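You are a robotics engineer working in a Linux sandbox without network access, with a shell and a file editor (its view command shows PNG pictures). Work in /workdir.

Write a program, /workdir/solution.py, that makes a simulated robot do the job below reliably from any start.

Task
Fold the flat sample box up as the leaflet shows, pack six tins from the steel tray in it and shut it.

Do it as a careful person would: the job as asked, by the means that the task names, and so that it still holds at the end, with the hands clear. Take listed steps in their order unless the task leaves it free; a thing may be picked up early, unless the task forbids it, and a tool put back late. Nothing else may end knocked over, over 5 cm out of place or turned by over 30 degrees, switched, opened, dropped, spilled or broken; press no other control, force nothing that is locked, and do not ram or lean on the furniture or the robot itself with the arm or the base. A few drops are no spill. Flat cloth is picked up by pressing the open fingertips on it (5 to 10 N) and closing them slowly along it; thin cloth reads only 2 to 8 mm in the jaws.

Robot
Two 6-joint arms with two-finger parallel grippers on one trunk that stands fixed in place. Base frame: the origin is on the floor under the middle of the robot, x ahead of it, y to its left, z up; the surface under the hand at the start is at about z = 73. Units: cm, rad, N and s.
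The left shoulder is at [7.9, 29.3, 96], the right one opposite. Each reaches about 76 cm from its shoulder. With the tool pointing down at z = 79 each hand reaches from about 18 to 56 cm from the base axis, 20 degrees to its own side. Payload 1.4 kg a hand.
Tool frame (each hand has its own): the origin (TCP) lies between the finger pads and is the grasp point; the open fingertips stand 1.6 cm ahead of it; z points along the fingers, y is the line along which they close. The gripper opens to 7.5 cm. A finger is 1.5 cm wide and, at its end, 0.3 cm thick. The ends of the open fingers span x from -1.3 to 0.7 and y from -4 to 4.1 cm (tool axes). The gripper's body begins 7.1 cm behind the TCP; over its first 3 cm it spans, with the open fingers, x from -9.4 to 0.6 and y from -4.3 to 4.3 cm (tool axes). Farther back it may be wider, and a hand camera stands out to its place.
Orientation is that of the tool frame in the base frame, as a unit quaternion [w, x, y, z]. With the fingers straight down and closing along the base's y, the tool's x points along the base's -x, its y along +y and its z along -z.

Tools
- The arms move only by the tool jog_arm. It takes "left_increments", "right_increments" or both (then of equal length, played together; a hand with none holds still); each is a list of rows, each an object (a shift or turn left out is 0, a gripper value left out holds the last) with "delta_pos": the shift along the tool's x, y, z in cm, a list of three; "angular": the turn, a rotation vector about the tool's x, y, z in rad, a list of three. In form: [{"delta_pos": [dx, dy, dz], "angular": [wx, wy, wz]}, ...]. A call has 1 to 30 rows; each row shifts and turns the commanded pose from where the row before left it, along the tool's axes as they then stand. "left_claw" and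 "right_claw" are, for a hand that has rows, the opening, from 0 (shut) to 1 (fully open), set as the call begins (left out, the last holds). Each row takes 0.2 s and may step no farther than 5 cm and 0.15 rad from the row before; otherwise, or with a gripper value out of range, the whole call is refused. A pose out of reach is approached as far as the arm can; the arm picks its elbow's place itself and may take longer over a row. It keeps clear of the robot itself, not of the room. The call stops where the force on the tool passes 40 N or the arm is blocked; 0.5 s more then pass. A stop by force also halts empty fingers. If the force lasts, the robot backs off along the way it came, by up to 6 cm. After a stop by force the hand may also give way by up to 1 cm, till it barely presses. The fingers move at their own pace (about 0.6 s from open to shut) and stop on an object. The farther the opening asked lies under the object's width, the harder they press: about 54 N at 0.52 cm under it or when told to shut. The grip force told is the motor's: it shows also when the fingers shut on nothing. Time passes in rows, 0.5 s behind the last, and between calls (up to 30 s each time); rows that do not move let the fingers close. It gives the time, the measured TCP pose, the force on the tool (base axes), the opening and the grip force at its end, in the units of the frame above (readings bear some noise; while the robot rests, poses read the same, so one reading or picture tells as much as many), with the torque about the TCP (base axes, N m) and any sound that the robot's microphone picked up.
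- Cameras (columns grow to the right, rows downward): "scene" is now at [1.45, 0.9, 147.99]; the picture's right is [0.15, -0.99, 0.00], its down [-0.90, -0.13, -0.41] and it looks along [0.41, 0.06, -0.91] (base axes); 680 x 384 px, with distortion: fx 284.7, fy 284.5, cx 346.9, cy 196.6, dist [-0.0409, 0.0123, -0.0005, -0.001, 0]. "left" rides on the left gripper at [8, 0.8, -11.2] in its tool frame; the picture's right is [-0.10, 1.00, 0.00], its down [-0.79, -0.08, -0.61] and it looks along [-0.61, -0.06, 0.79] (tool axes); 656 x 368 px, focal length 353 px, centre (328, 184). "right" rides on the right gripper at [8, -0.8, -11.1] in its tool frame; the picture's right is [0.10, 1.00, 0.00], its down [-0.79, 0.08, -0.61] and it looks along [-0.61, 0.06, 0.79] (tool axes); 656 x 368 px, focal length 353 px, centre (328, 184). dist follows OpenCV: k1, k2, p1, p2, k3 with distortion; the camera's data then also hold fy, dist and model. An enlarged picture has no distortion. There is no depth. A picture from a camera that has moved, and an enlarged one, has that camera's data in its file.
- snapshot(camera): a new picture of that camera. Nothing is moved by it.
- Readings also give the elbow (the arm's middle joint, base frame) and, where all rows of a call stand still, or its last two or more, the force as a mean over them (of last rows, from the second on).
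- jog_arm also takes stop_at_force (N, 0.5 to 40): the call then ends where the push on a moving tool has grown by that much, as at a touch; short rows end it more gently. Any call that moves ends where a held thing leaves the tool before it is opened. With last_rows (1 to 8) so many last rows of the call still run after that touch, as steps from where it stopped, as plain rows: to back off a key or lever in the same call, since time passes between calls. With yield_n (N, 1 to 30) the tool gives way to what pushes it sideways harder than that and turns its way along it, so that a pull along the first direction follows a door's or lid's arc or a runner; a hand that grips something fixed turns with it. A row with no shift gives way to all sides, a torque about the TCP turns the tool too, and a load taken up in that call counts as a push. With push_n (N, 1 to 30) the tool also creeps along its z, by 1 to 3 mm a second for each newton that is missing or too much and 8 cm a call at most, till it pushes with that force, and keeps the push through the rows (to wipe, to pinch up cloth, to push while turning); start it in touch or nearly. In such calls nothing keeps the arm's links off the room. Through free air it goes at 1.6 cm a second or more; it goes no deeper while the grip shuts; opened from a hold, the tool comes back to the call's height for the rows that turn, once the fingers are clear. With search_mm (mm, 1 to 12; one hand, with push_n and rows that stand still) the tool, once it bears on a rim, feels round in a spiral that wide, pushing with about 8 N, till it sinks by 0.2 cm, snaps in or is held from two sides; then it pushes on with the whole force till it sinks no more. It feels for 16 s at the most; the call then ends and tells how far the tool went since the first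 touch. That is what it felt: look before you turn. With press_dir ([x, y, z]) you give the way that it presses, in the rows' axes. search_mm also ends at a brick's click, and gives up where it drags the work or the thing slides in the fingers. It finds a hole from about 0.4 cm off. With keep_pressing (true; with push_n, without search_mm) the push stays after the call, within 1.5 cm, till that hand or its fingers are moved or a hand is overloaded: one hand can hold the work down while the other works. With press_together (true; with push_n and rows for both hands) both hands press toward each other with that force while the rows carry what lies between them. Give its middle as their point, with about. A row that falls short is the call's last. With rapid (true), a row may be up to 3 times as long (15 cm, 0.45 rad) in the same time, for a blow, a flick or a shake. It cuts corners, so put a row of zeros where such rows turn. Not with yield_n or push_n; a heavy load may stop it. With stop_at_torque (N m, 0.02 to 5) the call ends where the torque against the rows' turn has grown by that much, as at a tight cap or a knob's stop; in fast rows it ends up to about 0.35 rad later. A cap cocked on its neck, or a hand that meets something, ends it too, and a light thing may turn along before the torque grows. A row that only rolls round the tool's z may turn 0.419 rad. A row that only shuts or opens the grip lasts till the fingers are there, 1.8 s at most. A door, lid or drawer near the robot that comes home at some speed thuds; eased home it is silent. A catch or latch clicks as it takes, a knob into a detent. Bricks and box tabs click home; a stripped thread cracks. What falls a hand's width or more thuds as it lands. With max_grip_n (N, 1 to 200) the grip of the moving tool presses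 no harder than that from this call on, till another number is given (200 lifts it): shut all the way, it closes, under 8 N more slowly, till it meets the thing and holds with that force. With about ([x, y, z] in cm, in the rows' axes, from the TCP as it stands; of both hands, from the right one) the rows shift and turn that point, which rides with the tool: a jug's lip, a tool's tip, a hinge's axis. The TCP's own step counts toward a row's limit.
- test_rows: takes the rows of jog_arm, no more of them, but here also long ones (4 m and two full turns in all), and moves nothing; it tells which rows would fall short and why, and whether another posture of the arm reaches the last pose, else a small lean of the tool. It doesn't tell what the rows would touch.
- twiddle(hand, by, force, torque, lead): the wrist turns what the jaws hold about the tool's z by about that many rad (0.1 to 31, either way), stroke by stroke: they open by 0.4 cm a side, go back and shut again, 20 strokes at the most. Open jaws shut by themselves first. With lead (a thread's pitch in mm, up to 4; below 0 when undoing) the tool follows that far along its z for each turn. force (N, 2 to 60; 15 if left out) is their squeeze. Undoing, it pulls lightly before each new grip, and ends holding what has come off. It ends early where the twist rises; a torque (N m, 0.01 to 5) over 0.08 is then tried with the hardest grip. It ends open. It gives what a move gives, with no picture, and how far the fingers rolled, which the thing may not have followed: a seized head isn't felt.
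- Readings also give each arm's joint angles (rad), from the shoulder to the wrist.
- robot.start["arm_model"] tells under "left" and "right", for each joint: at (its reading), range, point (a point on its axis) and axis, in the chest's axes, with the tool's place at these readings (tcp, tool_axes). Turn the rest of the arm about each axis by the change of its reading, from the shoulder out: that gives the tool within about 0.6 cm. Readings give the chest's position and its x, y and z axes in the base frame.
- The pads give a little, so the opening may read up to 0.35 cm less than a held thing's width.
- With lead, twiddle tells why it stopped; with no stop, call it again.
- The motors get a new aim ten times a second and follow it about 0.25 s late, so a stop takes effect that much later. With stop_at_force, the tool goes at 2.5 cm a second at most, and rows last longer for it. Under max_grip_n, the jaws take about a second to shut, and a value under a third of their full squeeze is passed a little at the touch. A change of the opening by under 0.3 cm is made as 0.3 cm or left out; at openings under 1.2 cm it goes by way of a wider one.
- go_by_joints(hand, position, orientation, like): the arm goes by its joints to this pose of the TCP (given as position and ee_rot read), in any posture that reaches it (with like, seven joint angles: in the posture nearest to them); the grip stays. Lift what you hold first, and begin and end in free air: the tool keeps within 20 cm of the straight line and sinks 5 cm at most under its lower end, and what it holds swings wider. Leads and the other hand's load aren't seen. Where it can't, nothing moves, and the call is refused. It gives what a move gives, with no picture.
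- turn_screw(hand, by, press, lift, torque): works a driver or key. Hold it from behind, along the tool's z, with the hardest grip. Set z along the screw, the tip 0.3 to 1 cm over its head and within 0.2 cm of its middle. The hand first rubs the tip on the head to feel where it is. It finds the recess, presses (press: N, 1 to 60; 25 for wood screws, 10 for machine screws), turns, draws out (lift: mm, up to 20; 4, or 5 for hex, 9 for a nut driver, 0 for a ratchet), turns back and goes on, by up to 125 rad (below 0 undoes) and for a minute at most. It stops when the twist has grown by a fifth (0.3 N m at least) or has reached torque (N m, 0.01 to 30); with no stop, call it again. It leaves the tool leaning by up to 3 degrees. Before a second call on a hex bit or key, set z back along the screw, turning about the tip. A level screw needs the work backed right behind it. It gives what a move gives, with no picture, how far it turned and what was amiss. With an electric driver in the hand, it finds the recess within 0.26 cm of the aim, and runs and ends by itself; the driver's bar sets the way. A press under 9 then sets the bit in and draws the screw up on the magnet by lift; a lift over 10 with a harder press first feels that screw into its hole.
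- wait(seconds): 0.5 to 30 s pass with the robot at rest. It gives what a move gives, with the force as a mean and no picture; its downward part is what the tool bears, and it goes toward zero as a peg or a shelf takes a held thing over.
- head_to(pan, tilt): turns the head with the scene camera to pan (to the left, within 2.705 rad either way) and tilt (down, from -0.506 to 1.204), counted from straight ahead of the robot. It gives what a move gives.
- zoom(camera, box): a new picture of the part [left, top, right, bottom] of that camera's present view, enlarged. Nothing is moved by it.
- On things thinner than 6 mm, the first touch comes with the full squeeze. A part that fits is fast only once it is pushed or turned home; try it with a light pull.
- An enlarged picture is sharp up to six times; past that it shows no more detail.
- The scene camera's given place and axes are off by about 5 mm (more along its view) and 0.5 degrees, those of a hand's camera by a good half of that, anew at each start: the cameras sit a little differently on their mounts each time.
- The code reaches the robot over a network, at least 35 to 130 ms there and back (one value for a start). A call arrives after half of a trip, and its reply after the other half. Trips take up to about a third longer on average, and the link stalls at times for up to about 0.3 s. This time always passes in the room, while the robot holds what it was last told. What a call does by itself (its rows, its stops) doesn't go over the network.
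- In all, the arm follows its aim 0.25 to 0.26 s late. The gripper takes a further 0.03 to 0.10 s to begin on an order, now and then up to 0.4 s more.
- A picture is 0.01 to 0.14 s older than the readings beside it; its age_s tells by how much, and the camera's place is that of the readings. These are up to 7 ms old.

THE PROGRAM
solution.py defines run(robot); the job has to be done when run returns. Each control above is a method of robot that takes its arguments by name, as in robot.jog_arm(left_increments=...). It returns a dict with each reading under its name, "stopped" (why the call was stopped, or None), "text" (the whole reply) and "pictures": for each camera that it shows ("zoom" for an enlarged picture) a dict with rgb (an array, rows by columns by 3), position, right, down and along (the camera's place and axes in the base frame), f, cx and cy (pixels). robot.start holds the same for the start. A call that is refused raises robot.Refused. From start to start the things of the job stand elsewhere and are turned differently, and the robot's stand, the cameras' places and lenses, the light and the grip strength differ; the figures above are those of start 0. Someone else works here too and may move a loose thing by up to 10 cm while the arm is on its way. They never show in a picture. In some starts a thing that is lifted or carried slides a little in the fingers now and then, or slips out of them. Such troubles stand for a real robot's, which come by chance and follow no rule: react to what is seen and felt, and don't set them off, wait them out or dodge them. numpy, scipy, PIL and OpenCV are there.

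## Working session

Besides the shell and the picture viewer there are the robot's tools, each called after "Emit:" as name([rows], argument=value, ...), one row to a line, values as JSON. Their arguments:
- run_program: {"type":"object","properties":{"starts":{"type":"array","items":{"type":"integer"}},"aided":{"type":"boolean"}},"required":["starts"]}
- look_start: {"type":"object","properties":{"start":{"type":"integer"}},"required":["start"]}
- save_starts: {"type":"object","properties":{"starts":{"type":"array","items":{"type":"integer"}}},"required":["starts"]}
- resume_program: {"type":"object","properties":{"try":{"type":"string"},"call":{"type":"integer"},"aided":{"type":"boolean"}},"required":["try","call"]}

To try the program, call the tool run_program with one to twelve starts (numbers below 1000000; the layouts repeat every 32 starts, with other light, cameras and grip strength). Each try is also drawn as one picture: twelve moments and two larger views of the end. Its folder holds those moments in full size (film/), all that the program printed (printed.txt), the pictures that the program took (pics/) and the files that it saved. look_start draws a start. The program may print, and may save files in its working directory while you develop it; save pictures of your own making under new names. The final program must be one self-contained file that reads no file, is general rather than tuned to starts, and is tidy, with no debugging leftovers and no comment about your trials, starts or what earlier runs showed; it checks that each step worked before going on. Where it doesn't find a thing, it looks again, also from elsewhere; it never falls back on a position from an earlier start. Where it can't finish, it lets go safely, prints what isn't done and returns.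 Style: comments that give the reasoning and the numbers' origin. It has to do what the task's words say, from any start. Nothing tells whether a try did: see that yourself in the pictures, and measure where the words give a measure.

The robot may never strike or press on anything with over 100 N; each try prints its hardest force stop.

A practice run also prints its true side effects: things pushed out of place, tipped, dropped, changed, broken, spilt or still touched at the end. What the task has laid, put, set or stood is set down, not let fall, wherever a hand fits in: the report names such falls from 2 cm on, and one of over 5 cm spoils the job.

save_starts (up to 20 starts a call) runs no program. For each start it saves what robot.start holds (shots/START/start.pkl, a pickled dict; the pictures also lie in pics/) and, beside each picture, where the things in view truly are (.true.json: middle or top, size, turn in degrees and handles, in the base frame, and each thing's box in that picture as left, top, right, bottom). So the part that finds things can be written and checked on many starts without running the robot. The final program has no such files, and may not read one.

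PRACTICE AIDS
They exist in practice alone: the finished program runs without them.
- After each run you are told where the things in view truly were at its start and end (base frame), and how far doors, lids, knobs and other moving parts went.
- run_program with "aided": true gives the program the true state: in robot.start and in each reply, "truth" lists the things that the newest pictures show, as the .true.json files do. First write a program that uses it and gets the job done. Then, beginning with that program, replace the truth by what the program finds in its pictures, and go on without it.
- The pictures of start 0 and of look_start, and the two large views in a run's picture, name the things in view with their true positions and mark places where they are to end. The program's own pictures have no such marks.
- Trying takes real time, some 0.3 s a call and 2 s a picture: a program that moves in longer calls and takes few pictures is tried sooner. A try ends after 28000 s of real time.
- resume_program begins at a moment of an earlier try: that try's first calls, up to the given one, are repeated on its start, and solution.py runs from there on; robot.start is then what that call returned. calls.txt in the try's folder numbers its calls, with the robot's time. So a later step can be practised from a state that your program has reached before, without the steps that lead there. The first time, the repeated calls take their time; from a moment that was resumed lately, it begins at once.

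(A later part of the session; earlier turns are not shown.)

```bash
cd /workdir; ls; ls dev dev/src; wc -l dev/src/*
```

```text
dev
pics
runs
shots
solution.py
start0
dev:
an1.py
an2.py
an3.py
cyc.py
e1.py
e10.py
e11.py
e12.py
e13.py
e14.py
e15.py
e16.py
e17.py
e18.py
e19.py
e2.py
e20.py
e3.py
e4.py
e5.py
e6.py
e7.py
e8.py
e9.py
ed.py
edge.py
fake.py
fitc.py
fitk.py
g.sh
kin.py
l.sh
lab.py
lab2.py
lib0.py
lib1.py
load.py
map.py
mk.sh
mont.py
old_wings.txt
p.sh
pinch.py
plan1.py
plan10.py
plan2.py
plan3.py
plan4.py
plan5.py
plan6.py
plan7.py
plan8.py
plan9.py
reach.py
rect.py
replay.py
res.py
resume.py
rp.py
selfc.py
selfc2.py
selfc3.py
spy.py
src
src_bak_054
src_bak_pre_eyes
standing.pkl
stop.py
summ.py
t.py
tins.py
top.py
tops.py
why.py
x1.py

dev/src:
a_geom.py
b_card.py
c_view.py
d_arm.py
e_world.py
e_yfind.py
e_zroom.py
f_rig.py
g_eyes.py
h_skills.py
i_tins.py
j_job.py
    62 dev/src/a_geom.py
   117 dev/src/b_card.py
   144 dev/src/c_view.py
   104 dev/src/d_arm.py
   225 dev/src/e_world.py
   116 dev/src/e_yfind.py
   171 dev/src/e_zroom.py
   232 dev/src/f_rig.py
   195 dev/src/g_eyes.py
   620 dev/src/h_skills.py
   166 dev/src/i_tins.py
   190 dev/src/j_job.py
  2342 total
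```

```bash
cd /workdir; cat dev/src/j_job.py
```

```text
# ---------------------------------------------------------------- the job
class Unfinished(Exception):
    """A step could not be done, so those after it can't be either."""


SHUT = {"back": 88, "lid": 93, "flap": 87}  # the lid's top then lies level on the walls


class Job(Packer):
    def __init__(self, robot):
        super().__init__(robot)
        self.top_bent, self.tab_presses = False, 0

    def pursue(self, what, attempt, measure, wanted, least, tries):
        """Attempt a step till the measure of it is as wanted. The least will do, if one more attempt doesn't better it."""
        spare = 1
        for _ in range(tries):
            if measure() >= wanted or measure() >= least and not spare:
                return
            try:
                enough = measure() >= least
                attempt()
                spare -= enough
            except Trouble as trouble:
                print(f"While {what}: {trouble}.")
                self.recover()
        if measure() < least:
            raise Unfinished(what)

    def recover(self):
        """Let go of everything and look afresh."""
        for _ in range(3):
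            with suppress(Trouble):
                self.let_go()
                for hand in list(self.carrying):
                    self.put_down(hand)
                return self.survey()
        raise Unfinished("finding the box")

    def begin(self):
        self.play({hand: [self.command(hand, PARKED[hand])] for hand in HANDS}, 20)
        self.survey()

    def fold_in_jaws(self, name):
        parts = ("rim", "inner") if name == "rim" else (name,)
        plan = self.arrange(lambda box: self.plan_pinch(box, name, self.angle(*parts)))
        top = plan.top
        if name == "rim":  # two creases in a row spring back twice as far
            self.expect({"rim": 0.75 * rest_after(top - YIELD), "inner": 0.25 * rest_after(top - YIELD)})
        elif name in SIDES and top > 130:  # pressed home, which bends its ears back a little
            self.expect({name: 82, f"{name} front ear": -8, f"{name} back ear": -8})
        else:
            self.expect({name: rest_after(top)})
        self.pinch(plan)
        self.look(plan.hand)

    def raise_side(self, name):
        # A side stands after three goes, from these angles; the box is first put where all can be reached.
        if self.angle(name) < FLAT:
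            for _ in range(2):
                if not self.shift_box(lambda box: all(self.plan_pinch(box, name, rest) for rest in (0, 17, 36)), settle=True):
                    break
        self.fold_in_jaws(name)

    def fold_ear(self, name):
        turn, place = self.arrange(lambda box: self.plan_ear(box, name, 165))
        self.hold(OTHER[turn.hand], place, 18)
        self.expect({name: 80, NET[name].parent: 84})
        self.turn(turn)
        self.look(turn.hand)

    def front_progress(self):
        """0: the front wall is flat; 1: its end is lifted; 2: it leans; 3: its top is bent over; 4: it is doubled."""
        front, bend = self.angle("front"), self.angle("rim", "inner")
        if front > 80 and bend > 160:
            return 4
        if front > 20 and self.top_bent:
            return 3
        return 2 if front > 28 else 1 if bend > 14.5 else 0

    def scoop_front(self):
        push, place = self.arrange(self.plan_scoop)
        self.hold(OTHER[push.hand], place, 22)
        self.expect({"front": 42, "rim": self.angle("rim") + 3, "inner": self.angle("inner") + 2})
        poses = self.push(push)
        self.move(push.hand, [*poses[-2:], shifted(poses[-1], 3 * Z + self.world.box()[:3, 1])])
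        self.look(push.hand)

    def bend_front(self):
        turn = self.arrange(lambda box: self.plan_bend(box, 112))
        self.unhold(OTHER[turn.hand])
        bent = front_shape(self.angle("front") - 3, 47)
        self.expect(bent)
        self.turn(turn)
        # From above, a bend looks much like a steeper wall. That the grip held to the end tells more.
        self.shapes, self.top_bent = [bent], True
        self.look(turn.hand)

    def roll_front(self):
        push, place = self.arrange(self.plan_roll)
        self.hold(OTHER[push.hand], place, 22)
        self.expect({"front": 90, "rim": 74, "inner": 105, **SQUARE}, front_shape(50, 95), front_shape(50, 70))
        self.roll(push)
        self.look(push.hand)

    def double_front(self):
        (lambda: self.fold_in_jaws("rim"), self.scoop_front, self.bend_front, self.roll_front)[self.front_progress()]()

    def seat_tabs(self):
        """Press on the wall's top till both tabs have clicked: in the middle first, then over each tab."""
        point = np.array([[(0, 5.3, -5.3)[self.tab_presses % 3], 7.25, WALL_HEIGHT + 0.1]])
        hand, place = self.arrange(lambda box: self.plan_press(box, point, DOUBLE_WALL))
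        self.expect({"front": 89, "rim": 87, "inner": 92})
        self.press(hand, place, (10, 18, 26, 33))
        self.tab_presses += 1
        self.look(hand)

    def flatten_ear(self, name):
        push, place = self.arrange(lambda box: self.plan_flatten(box, name))
        self.hold(OTHER[push.hand], place, 14)
        self.expect({name: 93})
        poses = self.push(push)
        self.move(push.hand, [*poses[-3:], shifted(poses[-1], 5 * Z)], speed=8)
        self.look(push.hand)

    def lid_progress(self):
        """0: the back wall lies flat; 1: it leans; 2: the lid is ajar with its flap inside; 3: it is shut."""
        slope = self.angle("back", "lid")
        if self.angle("flap") > 70 and slope > 160:
            return 3 if slope > 175 else 2
        return int(self.angle("back") > 25)

    def lift_lid(self):
        turn, place = self.arrange(self.plan_lift)
        self.hold(OTHER[turn.hand], place, 20)
        self.expect({"back": 37, "lid": 0, "flap": self.angle("flap")})
        self.turn(turn)

    def close_lid(self):
        push, place, tuck = self.arrange(self.plan_close)
        self.hold(tuck.hand, place, 16)
        flap = self.angle("flap")
        self.expect(SHUT, {"back": 87, "lid": 80, "flap": 85}, {"back": 87, "lid": 88, "flap": flap}, {"back": 50, "lid": 53, "flap": flap})
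        self.close(push, tuck)

    def press_lid(self):
        points = apply(self.folded(np.eye(4))["lid"], [[u, FLAP_V + 2, 0] for u in (0, 3, -3)])
        hand, place = self.arrange(lambda box: self.plan_press(box, points, ("lid", "flap")))
        self.expect(SHUT)
        self.press(hand, place, (10, 14))

    def shut_lid(self):
        (self.lift_lid, self.close_lid, self.press_lid)[self.lid_progress()]()
        self.survey()

    def steps(self):
        """The job in the leaflet's order: what is being done, the attempt, its measure, the wanted and least measure, the tries."""
        def by_angle(what, attempt, name, *rest):
            return what, lambda: attempt(name), lambda: self.angle(name), *rest

        ears = [f"{side} {end} ear" for end in ("back", "front") for side in ("far", "near")]
        return [("finding the box", self.begin, lambda: bool(self.first_sight), 1, 1, 2),
                *(by_angle(f"raising the {name} side", self.raise_side, name, 76, 66, 11) for name in SIDES),
                *(by_angle(f"folding the {name} in", self.fold_ear, name, 70, 60, 5) for name in ears),
                ("doubling the front wall", self.double_front, self.front_progress, 4, 4, 14),
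                ("locking the tabs", self.seat_tabs, lambda: self.tab_presses >= (1 if self.clicks >= 2 else 3), 1, 1, 6),
                # Wings and flap can only be creased against the table, so before the back wall rises.
                *(by_angle(f"folding the {name} in", self.fold_in_jaws, name, 86, 80, 10) for name in ("far wing", "near wing")),
                by_angle("folding the flap in", self.fold_in_jaws, "flap", 42, 36, 8),
                *(by_angle(f"pressing the {name} home", self.flatten_ear, name, 87, 80, 4) for name in ears[:2]),
                ("packing the tins", self.pack, lambda: len(self.room.packed), TIN_COUNT, TIN_COUNT, 8),
                ("shutting the lid", self.shut_lid, self.lid_progress, 3, 3, 9)]


def run(robot):
    job = Job(robot)
    steps = job.steps()
    try:
        while steps:
            job.pursue(*steps[0])
            steps.pop(0)
        print("The box is folded, holds six tins and is shut.")
    except Unfinished as step:
        print(f"Failed at {step}. Not done: " + "; ".join(what for what, *_ in steps) + ".")
        job.let_go()
    for hand in HANDS:
        with suppress(Trouble):
            job.park(hand)
```

```bash
cd /workdir; cat dev/src/h_skills.py | head -330
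```

```text
# ---------------------------------------------------------------- ways of handling card
YIELD, SET = 15.0, 0.6  # a crease keeps this share of what it was bent beyond so many degrees
STANDING = 45  # a side at a greater angle can be taken by its faces
FLAT = 12  # a panel lifted by fewer degrees has its edge within a centimetre of the table
STEEP = 42  # from this angle on its edge slides up a pad that pushes it


def rest_after(angle):
    return SET * max(angle - YIELD, 0)


def points_on(*panels):
    """Places for a fingertip on flat panels, 1.5 cm or more from their edges."""
    grid = np.mgrid[-7.5:8:2.5, -29.8:18:2.5].reshape(2, -1).T
    points = np.vstack([grid[NET[name].outside(grid) < -1.5] for name in panels])
    return np.column_stack([points, np.full(len(points), CARD)])


SIDES = ("near", "far")
# The panels that are folded in the jaws: the length from crease to edge, the
# farthest that they are bent, and the places along the crease, the best first.
PINCHED = {"near": (4.97, 138, (0, 2.5, -2.5)), "far": (4.97, 138, (0, 2.5, -2.5)), "rim": (5.34, 98, (-2.7,)),
           "near wing": (4.14, 172, (-21.3, -19.5, -23)), "far wing": (4.14, 172, (-21.3, -19.5, -23)), "flap": (4.2, 93, (0, 3, -3))}
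DOUBLE_WALL = ("front", "rim", "inner", "near front ear", "far front ear")
WALL_HEIGHT = 5.3
WALL_TOP = np.array([[u, 7.3, WALL_HEIGHT] for u in (0, 3, -3, 6, -6)])  # places for a fingertip on it, once it is locked
# The back wall's and the lid's angles once the wings have entered; the wings' roots then hold the back wall against its ears.
SHUTTING = [(87, 65), (86, 70), (86, 75), (86, 80), (86, 84), (87, 93)]
SQUARE = dict.fromkeys(("near", "far", "near front ear", "far front ear"), 89)
# Rolling the inner wall down: the front wall's angle, the bend at its top, the share left of the hand's first lean, and the opening.
ROLL = [(58, 62, 1, 5.6), (70, 74, 1, 5.6), (70, 90, 0.95, 5.4), (70, 106, 0.8, 5.0), (73, 121, 0.65, 4.4),
        (80, 134, 0.42, 3.7), (87, 146, 0.2, 3.0), (90, 156, 0, 2.4)]
TUCK_V = 6.2  # the inner wall's face is at 6.8


def front_shape(front, bend):
    """The creases' angles for a bend at the front wall's top.

    The weaker of its two creases takes nearly all of it. No picture tells which that is, so this is midway.
    """
    rim = min(0.6 * bend, max(62, bend - 90))
    return {"front": front, "rim": rim, "inner": bend - rim}


def jaw_turn(out, lean, flip, skew):
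    """Tool axes with the jaws closing across a crease; a positive lean points the fingers outward."""
    z = np.sin(rad(lean)) * out - np.cos(rad(lean)) * Z
    y = flip * (np.cos(rad(lean)) * out + np.sin(rad(lean)) * Z)
    return np.column_stack([np.cross(y, z), y, z]) @ rot(Y * rad(skew))


def pinch_states(rest, length, top):
    """One fold of a panel in the jaws: the anchor's distance from the crease, and two lists of (lean, opening, angle).

    The inner fingertip is pressed on the parent panel, the outer pad takes the
    panel's edge. First the hand leans, which lifts a low edge as it sticks to the
    pad. Then shutting lays a steep panel against the pad, and from there the
    outer fingertip can roll it down toward the anchor.
    """
    reach, height = length * np.cos(rad(rest)), length * np.sin(rad(rest))
    back = min(OPEN - reach - (0.4 if rest < FLAT else 0.6), length + 0.9)
    first = -2.3 if rest < FLAT else 2.0  # a flat edge needs the outer tip down on the table
    leaning = [(first, back + reach, rest)]
    if rest < STEEP:
        for lean in np.linspace(first, 42 if FLAT <= rest < 28 else 30, 5)[1:]:
            slope = np.arcsin(min((height + 0.1 + back * np.sin(rad(lean))) / length, 0.9))
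            leaning.append((lean, back * np.cos(rad(lean)) + length * np.cos(slope), lean + deg(slope)))
            if leaning[-1][2] > top:
                break
        if rest < 28 or top < lean + 90:
            return back, leaning, []
    else:
        # The jaws are quicker than the arm, so they never shut while the hand leans: that would ram the outer tip down.
        lean = np.clip(top - 90, first, 40 if back > 4.3 else 30)
        leaning += [(first + share * (lean - first), back + 0.5, 86 + 0.6 * share * lean) for share in (0.4, 0.7, 1)]
    shutting = [(lean, back * np.cos(rad(lean)) + CARD / 2, lean + 90)]
    if back > 4.3 and top > lean + 94:
        top = min(top, deg(np.arccos(max((0.1 - back) / length, -1))))
        for angle in np.linspace(lean + 90, top, 2 + int((top - lean - 90) / 14))[1:]:
            across, up = rolled_tip(back, lean, angle)
            shutting.append((deg(np.arctan2(up, across)), np.hypot(up, across), angle))
    return back, leaning, shutting


def rolled_tip(back, lean, angle):
    """Where the outer fingertip is, seen from the anchor, when it has rolled the panel on from lying on the leaning pad."""
    lever = back * np.sin(rad(lean))
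    return (back + lever * np.cos(rad(angle)) + CARD / 2 * np.sin(rad(angle)),
            lever * np.sin(rad(angle)) - CARD / 2 * (1 + np.cos(rad(angle))))


class Pinch:
    """The plan of one such fold."""

    def __init__(self, name, back, leaning, shutting, hand, along, flip, skew):
        self.name, self.back, self.leaning, self.shutting = name, back, leaning, shutting
        self.last_lean, _, self.top = (leaning + shutting)[-1]
        self.hand, self.along, self.flip, self.skew = hand, along, flip, skew

    def anchor(self, box):
        panel = NET[self.name]
        return apply(box, panel.pivot + self.along * np.abs(panel.axis) - self.back * panel.outward + CARD / 2 * Z)

    def pose(self, box, lean, opening, lift=0.0):
        turn = jaw_turn(box[:3, :3] @ NET[self.name].outward, lean, self.flip, self.skew)
        corner = 0.05 - 0.65 * np.sign(self.skew)
        return frame(turn, self.anchor(box) + lift * Z - turn @ [corner, -self.flip * opening / 2, TIP])


class Push:
    """The plan of a push: the tool's poses and the push's directions in the box frame."""

    def __init__(self, merit, hand, poses, stages, normals):
        self.merit, self.hand, self.poses, self.stages, self.normals = merit, hand, poses, stages, normals


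class Hands(Eyes):
    def choose(self, hand, poses, stages, cost, batch=250):
        """The best candidate by its cost and its room to spare: (merit, index), or None."""
        q, room = self.room.reach(hand, poses)
        cost = cost + 0.15 * np.abs(q[:, 0] - self.world.joints[hand]).max(1)
        order = [k for k in np.argsort(cost) if room[k].min() > 0.05]
        best = None
        for first in range(0, len(order), batch):
            some = np.array(order[first:first + batch])
            if best and best[0] > 1 - cost[some[0]] - 0.3:
                break
            spare = self.room.spare(hand, poses[some], stages)
            merit = np.where(spare > 0, np.minimum(spare, 1) - cost[some], -np.inf)
            if np.isfinite(merit.max()):
                best = max(best or (-np.inf,), (merit.max(), some[merit.argmax()]))
        return best

    def angle(self, *names):
        return sum(self.world.angles()[name] for name in names)

    def folded(self, box, **changes):
        return panel_frames({**self.world.angles(), **changes}, box)

    def plan_pinch(self, box, name, rest):
        """The best way to fold a panel on from the angle at which it rests."""
        length, top, places = PINCHED[name]
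        pair = ("rim", "inner") if name == "rim" else (name,)
        back, leaning, shutting = pinch_states(rest, length, top)
        touched = ("table", NET[name].parent, *(other for other in NET if CARRIED[name][list(NET).index(other)]))
        keys = [(leaning[0][0], OPEN, rest, lift) for lift in (length + 1.5, 0)] + [(*state, 0) for state in (leaning + shutting)[-3:]]
        # Leaning back from the front wall's top, a finger only just fits between the front ears, and may brush them.
        stages = [Stage(opening, self.folded(box, **{part: angle / len(pair) for part in pair}),
                        touched + (DOUBLE_WALL if name == "rim" and lean > 5 else ())) for lean, opening, angle, _ in keys]
        best = None
        for hand in HANDS:
            plans = [Pinch(name, back, leaning, shutting, hand, along * flip if name == "rim" else along, flip, skew)
                     for along in places for flip in (1, -1) for skew in (0, 12, -12, 25, -25)]
            plans = [plan for plan in plans if plan.anchor(box)[0] > self.room.edge + 1.5]
            if plans:
                poses = np.array([[plan.pose(box, lean, opening, lift) for lean, opening, _, lift in keys] for plan in plans])
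                cost = np.array([abs(plan.skew) / (12 if rest < FLAT else 30) + 0.03 * abs(plan.along - places[0]) for plan in plans])
                found = self.choose(hand, poses, stages, cost)
                if found and (best is None or found[0] > best[0]):
                    best = found[0], plans[found[1]]

    def pinch(self, plan):
        hand, (first, width, rest), length = plan.hand, plan.leaning[0], PINCHED[plan.name][0]
        claw, press = hand + "_claw", plan.name in SIDES and plan.top > 130
        hover = length * np.sin(rad(rest)) + 1.5
        self.unhold(OTHER[hand])
        self.approach(hand, plan.pose(np.eye(4), first, OPEN, hover), OPEN)
        box = self.world.box()
        anchor, start = plan.anchor(box), plan.pose(box, first, OPEN)
        # The anchor holds by friction, about half of its load; a flat edge needs the most squeeze.
        force, squeeze = (26 if plan.name == "flap" else 22, 16) if rest < FLAT else (26, 9) if rest < STEEP else (22, 12)
        self.move(hand, [shifted(start, hover * Z), shifted(start, 0.6 * Z)], speed=7)
        inward = -box[:3, :3] @ NET[plan.name].outward
        found = self.bear_down(hand, start, anchor, force, (inward, 2.0) if rest < FLAT else None) @ inverse(start)

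        def pressing(lean, opening, load, beside=0.0):
            return self.command(hand, found @ plan.pose(box, lean, opening), -load * Z, anchor - beside * inward)

        # The first touch passes the limit of force for a moment, so the opening is limited too, or the anchor would slide.
        narrowest = max(plan.back + 0.5, plan.leaning[-1][1] - 2.5)
        if rest < STEEP:
            self.set_jaws(hand, width - (1.2 if rest < FLAT else 0.45), squeeze if rest < FLAT else 5)
        else:
            self.play({hand: [pressing(first, narrowest, force)] * 2}, 7, **{claw: narrowest / OPEN}, max_grip_n=squeeze)
        self.play({hand: [pressing(lean, opening, force) for lean, opening, _ in plan.leaning[1:]]}, 7.5,
                  **{claw: narrowest / OPEN}, max_grip_n=squeeze)
        for lean, opening, angle in plan.shutting:
            self.play({hand: [pressing(lean, opening, 24 if angle < 135 else 28, 0.5)] * 2}, 6,
                      **{claw: (opening - 0.12) / OPEN}, max_grip_n=20)
        # From 138 degrees a side's ears wedge on the card; the outer tip alone presses it on to about 150.
        for angle, tilt, load in ((150, 20, 20), (158, 12, 25), (166, 4, 28)) if press else ():
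            across, up = rolled_tip(plan.back, 40, angle)
            pose, goal = found @ plan.pose(box, tilt, opening), apply(found, anchor - across * inward + up * Z)
            pose = shifted(pose, goal - apply(pose, [0, plan.flip * opening / 2, TIP]))
            self.play({hand: [self.command(hand, pose, load * (0.15 * inward - Z), goal)] * 2}, 5)
        # The jaws ease off before the anchor lets go, or the springing panel would drag the card along.
        # They are quicker than the arm, so opening all the way at once would ram the lower tip down.
        lean, eased = 30 if press else plan.last_lean, min(self.world.opening[hand] + 1.2, OPEN)
        self.play({hand: [pressing(lean - 4, eased, 8)]}, 25, **{claw: eased / OPEN})
        self.play({hand: [pressing(min(lean, 20), OPEN, 5), pressing(4, OPEN, 4), pressing(4, OPEN, 0),
                          self.command(hand, plan.pose(box, 4, OPEN, length + 1.5))]}, 14, **{claw: 1.0})

    def plan_hold(self, box, hand, points, stages, touched=(), moves=()):
        """At which of these points (box frame) this hand can press, near the floor's middle and clear of the other hand's work."""
        away = np.linalg.norm(points[:, :2] * [2, 1], axis=1)
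        points = apply(box, points)
        points, away = (a[points[:, 0] > self.room.edge + 2.5] for a in (points, away))
        turns = leanings((0, 15, 30, 42), 12, 8)
        tips = finger_edges(0)
        heights = turns[:, 2] @ tips.T
        bearing = heights < heights.min(1, keepdims=True) + 0.02
        lowest = bearing @ tips / bearing.sum(1, keepdims=True)
        turns, lowest = turns[lowest[:, 2] > 1.5], lowest[lowest[:, 2] > 1.5]
        down = frames_of(turns, points[:, None] - np.einsum("cij,cj->ci", turns, lowest)).reshape(-1, 4, 4)
        cost = np.arccos(-down[:, 2, 2].clip(-1, 1)) + 0.04 * np.repeat(away, len(turns))
        poses = np.repeat(down[:, None], len(stages) + 1, 1)
        poses[:, 0, 2, 3] += 3
        poses[:, len(stages) + 1 - len(moves):, :3, 3] += np.reshape(moves, (-1, 3)) @ box[:3, :3].T
        lying = [name for name in NET if all(stage.frames[name][2, 2] > 0.999 for stage in stages)]
        found = self.choose(hand, poses, [Stage(0, stage.frames, ("table", "tin", *lying, *touched), stage.other) for stage in stages[:1] + stages], cost)
        return found and (found[0], inverse(box) @ down[found[1]])

    def hold(self, hand, place, force):
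        """Press the card on the table with shut fingers, at a pose given in the box frame, unless they do so already."""
        if hand in self.held and np.less(gap_between(self.held[hand], self.world.box() @ place), (1.2, 0.1)).all():
            return
        self.unhold(OTHER[hand])
        self.approach(hand, shifted(place, 3 * Z), 0)
        pose = self.world.box() @ place
        self.move(hand, shifted(pose, 0.5 * Z), speed=7)
        self.held[hand] = self.bear_down(hand, pose, apply(pose, TIP * Z), force)

    def following(self, box, name, point, shapes, turns, openings, sides=(1, -1), touched=(), care=0.03):
        """Fingertips come down beside a panel and follow its outer face through some shapes.

        Turns holds, for each candidate, the tool's orientation in each shape. Gives
        the candidates' poses, the stages, the pushes' directions, and a cost for
        meeting the panel with the finger's side rather than its tip.
        """
        frames = [self.folded(box, **shape) for shape in shapes]
        turns = np.broadcast_to(turns, (len(turns), len(shapes), 3, 3))
        poses, up = (np.stack(column, 1) for column in
                        zip(*(touching(turns[:, k], at[name], name, point, -1, openings[k], sides) for k, at in enumerate(frames))))
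        normals = [at[name][:3, 2] for at in frames]
        poses = np.concatenate([poses[:, :1], poses], 1)
        poses[:, :2, :3, 3] -= 1.2 * unit(normals[0] * [1, 1, 0])
        lowest = (poses[:, 1, 2, :3] @ finger_edges(openings[0]).T).min(1) + poses[:, 1, 2, 3] - TABLE_Z
        poses[:, :2, 2, 3] += np.maximum(0.35 - lowest, 0)[:, None] + [2, 0]
        poses[:, 0, :3, 3] -= 3.5 * poses[:, 0, :3, 2]
        cost = (care * up).sum(1) + np.maximum(0.35 - lowest, 0)
        stages = [Stage(opening, at, (name, *touched)) for opening, at in zip(openings, frames)]
        stages[0].touched += ("table",)
        return poses, [Stage(openings[0], frames[0]), *stages], [normals[0], *normals], cost

    def best_push(self, box, hand, poses, stages, normals, cost):
        found = self.choose(hand, poses, stages, cost)
        return found and Push(found[0], hand, inverse(box) @ poses[found[1]], stages, np.array(normals) @ box[:3, :3])

    def sweep(self, box, push):
        return np.array([arm_balls(push.hand, pose, arm_angles(push.hand, pose)[0], stage.opening)
                         for pose, stage in zip(box @ push.poses, push.stages)])

    def with_holder(self, box, pushes, points, touched=(), moves=()):
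        """The best of these pushes for which the other hand can hold the card: (push, the holder's pose)."""
        best = None
        for push in sorted(filter(None, pushes), key=lambda push: -push.merit)[:3]:
            sweep = self.sweep(box, push)
            still = len(sweep) - len(moves)
            stages = [Stage(0, push.stages[0].frames, other=sweep[:still]), *push.stages[still - 1:0:-2]]
            stages += [Stage(0, push.stages[k].frames, other=sweep[k - 1:k + 1]) for k in range(still, len(sweep))]
            found = self.plan_hold(box, OTHER[push.hand], points, stages, touched, moves)
            if found and (best is None or found[0] + push.merit > best[0]):
                best = found[0] + push.merit, (push, found[1])

    def gripping(self, box, name, way, points, shapes, opening, touched=()):
        """A hand comes from a direction (of the flat net), takes a panel by its faces and leads it through shapes.

        Points gives the grip's place for each of the hand's two ways round. The
        first shape is the present one, the last but one is passed on the way
        back, and in the last the jaws let go. Gives the best plan for each hand.
        """
        options = [(flip, skew) for flip in (1, -1) for skew in (0, 12, -12, 24, -24)]
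        grips = np.array([frame(axes(-way, flip * np.cross(Z, way)) @ rot(Y * rad(skew)), [*points[flip], CARD / 2])
                          for flip, skew in options])
        frames = [self.folded(box, **shape) for shape in shapes[:1] + shapes + shapes[-1:]]
        poses = np.stack([at[name] @ grips for at in frames], 1)
        poses[:, :2, :3, :3] = poses[:, 2:3, :3, :3]
        for k in (0, -1):
            poses[:, k, :3, 3] += 4.2 * frames[k][name][:3, :3] @ way
        stages = [Stage(width, at, (name, NET[name].parent, *touched))
                  for width, at in zip([opening] * 2 + [CARD] * (len(shapes) - 2) + [2.0] * 2, frames)]
        cost = np.array([abs(skew) / 30 + opening / 7 for _, skew in options])
        return [self.best_push(box, hand, poses, stages, [Z] * len(stages), cost) for hand in HANDS]

    def turn(self, plan):
        hand = plan.hand
        self.approach(hand, plan.poses[0], plan.stages[0].opening)
        poses = self.world.box() @ plan.poses
        self.move(hand, poses[:2], speed=7)
        self.move(hand, [between(poses[1], poses[2], share) for share in (0.25, 0.5, 0.75, 1, 1)], opening=0, grip=30)
        if self.world.opening[hand] < 0.1:
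            raise Trouble("the jaws have missed the card")
        self.move(hand, poses[3:-3], speed=8)
        self.move(hand, poses[-3:-1], speed=10)
        self.set_jaws(hand, plan.stages[-1].opening, rows=2)
        self.move(hand, poses[-1], speed=10)

    def plan_ear(self, box, name, top):
        """One hand takes an ear from above and turns it about its crease, while the other holds the card.

        A folded side is soft: a mere push on an ear leans it in by 14 degrees, and the
        ear's corner then jams on the card below. The grip keeps the side as it stands.
        To spare the wrist's roll, the open jaws may come down turned ahead of the ear.
        """
        angles, side = self.world.angles(), NET[name].parent
        signs, after = np.sign(NET[name].outline[0]), rest_after(top) - 8
        # With the fingers' slanted edges toward the crease, the grip lies farther out on the ear.
        points = {flip: signs * (13.5, EAR_V + 3.6 + 0.9 * flip * signs.prod()) for flip in (1, -1)}
        plans = []
        for lead in (0, 18, 36):
            shapes = [{}] + [{side: min(angles[side], 84), name: angle} for angle in np.linspace(angles[name] + lead, top, 7)]
            shapes += [{side: 86, name: (top + after) / 2}, {side: 86, name: after}]
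            plans += self.gripping(box, name, signs[0] * X, points, shapes, 2.6 + lead / 18)
        return self.with_holder(box, plans, points_on("inner", "front", "lid", "back", "floor"))

    def plan_flatten(self, box, name):
```

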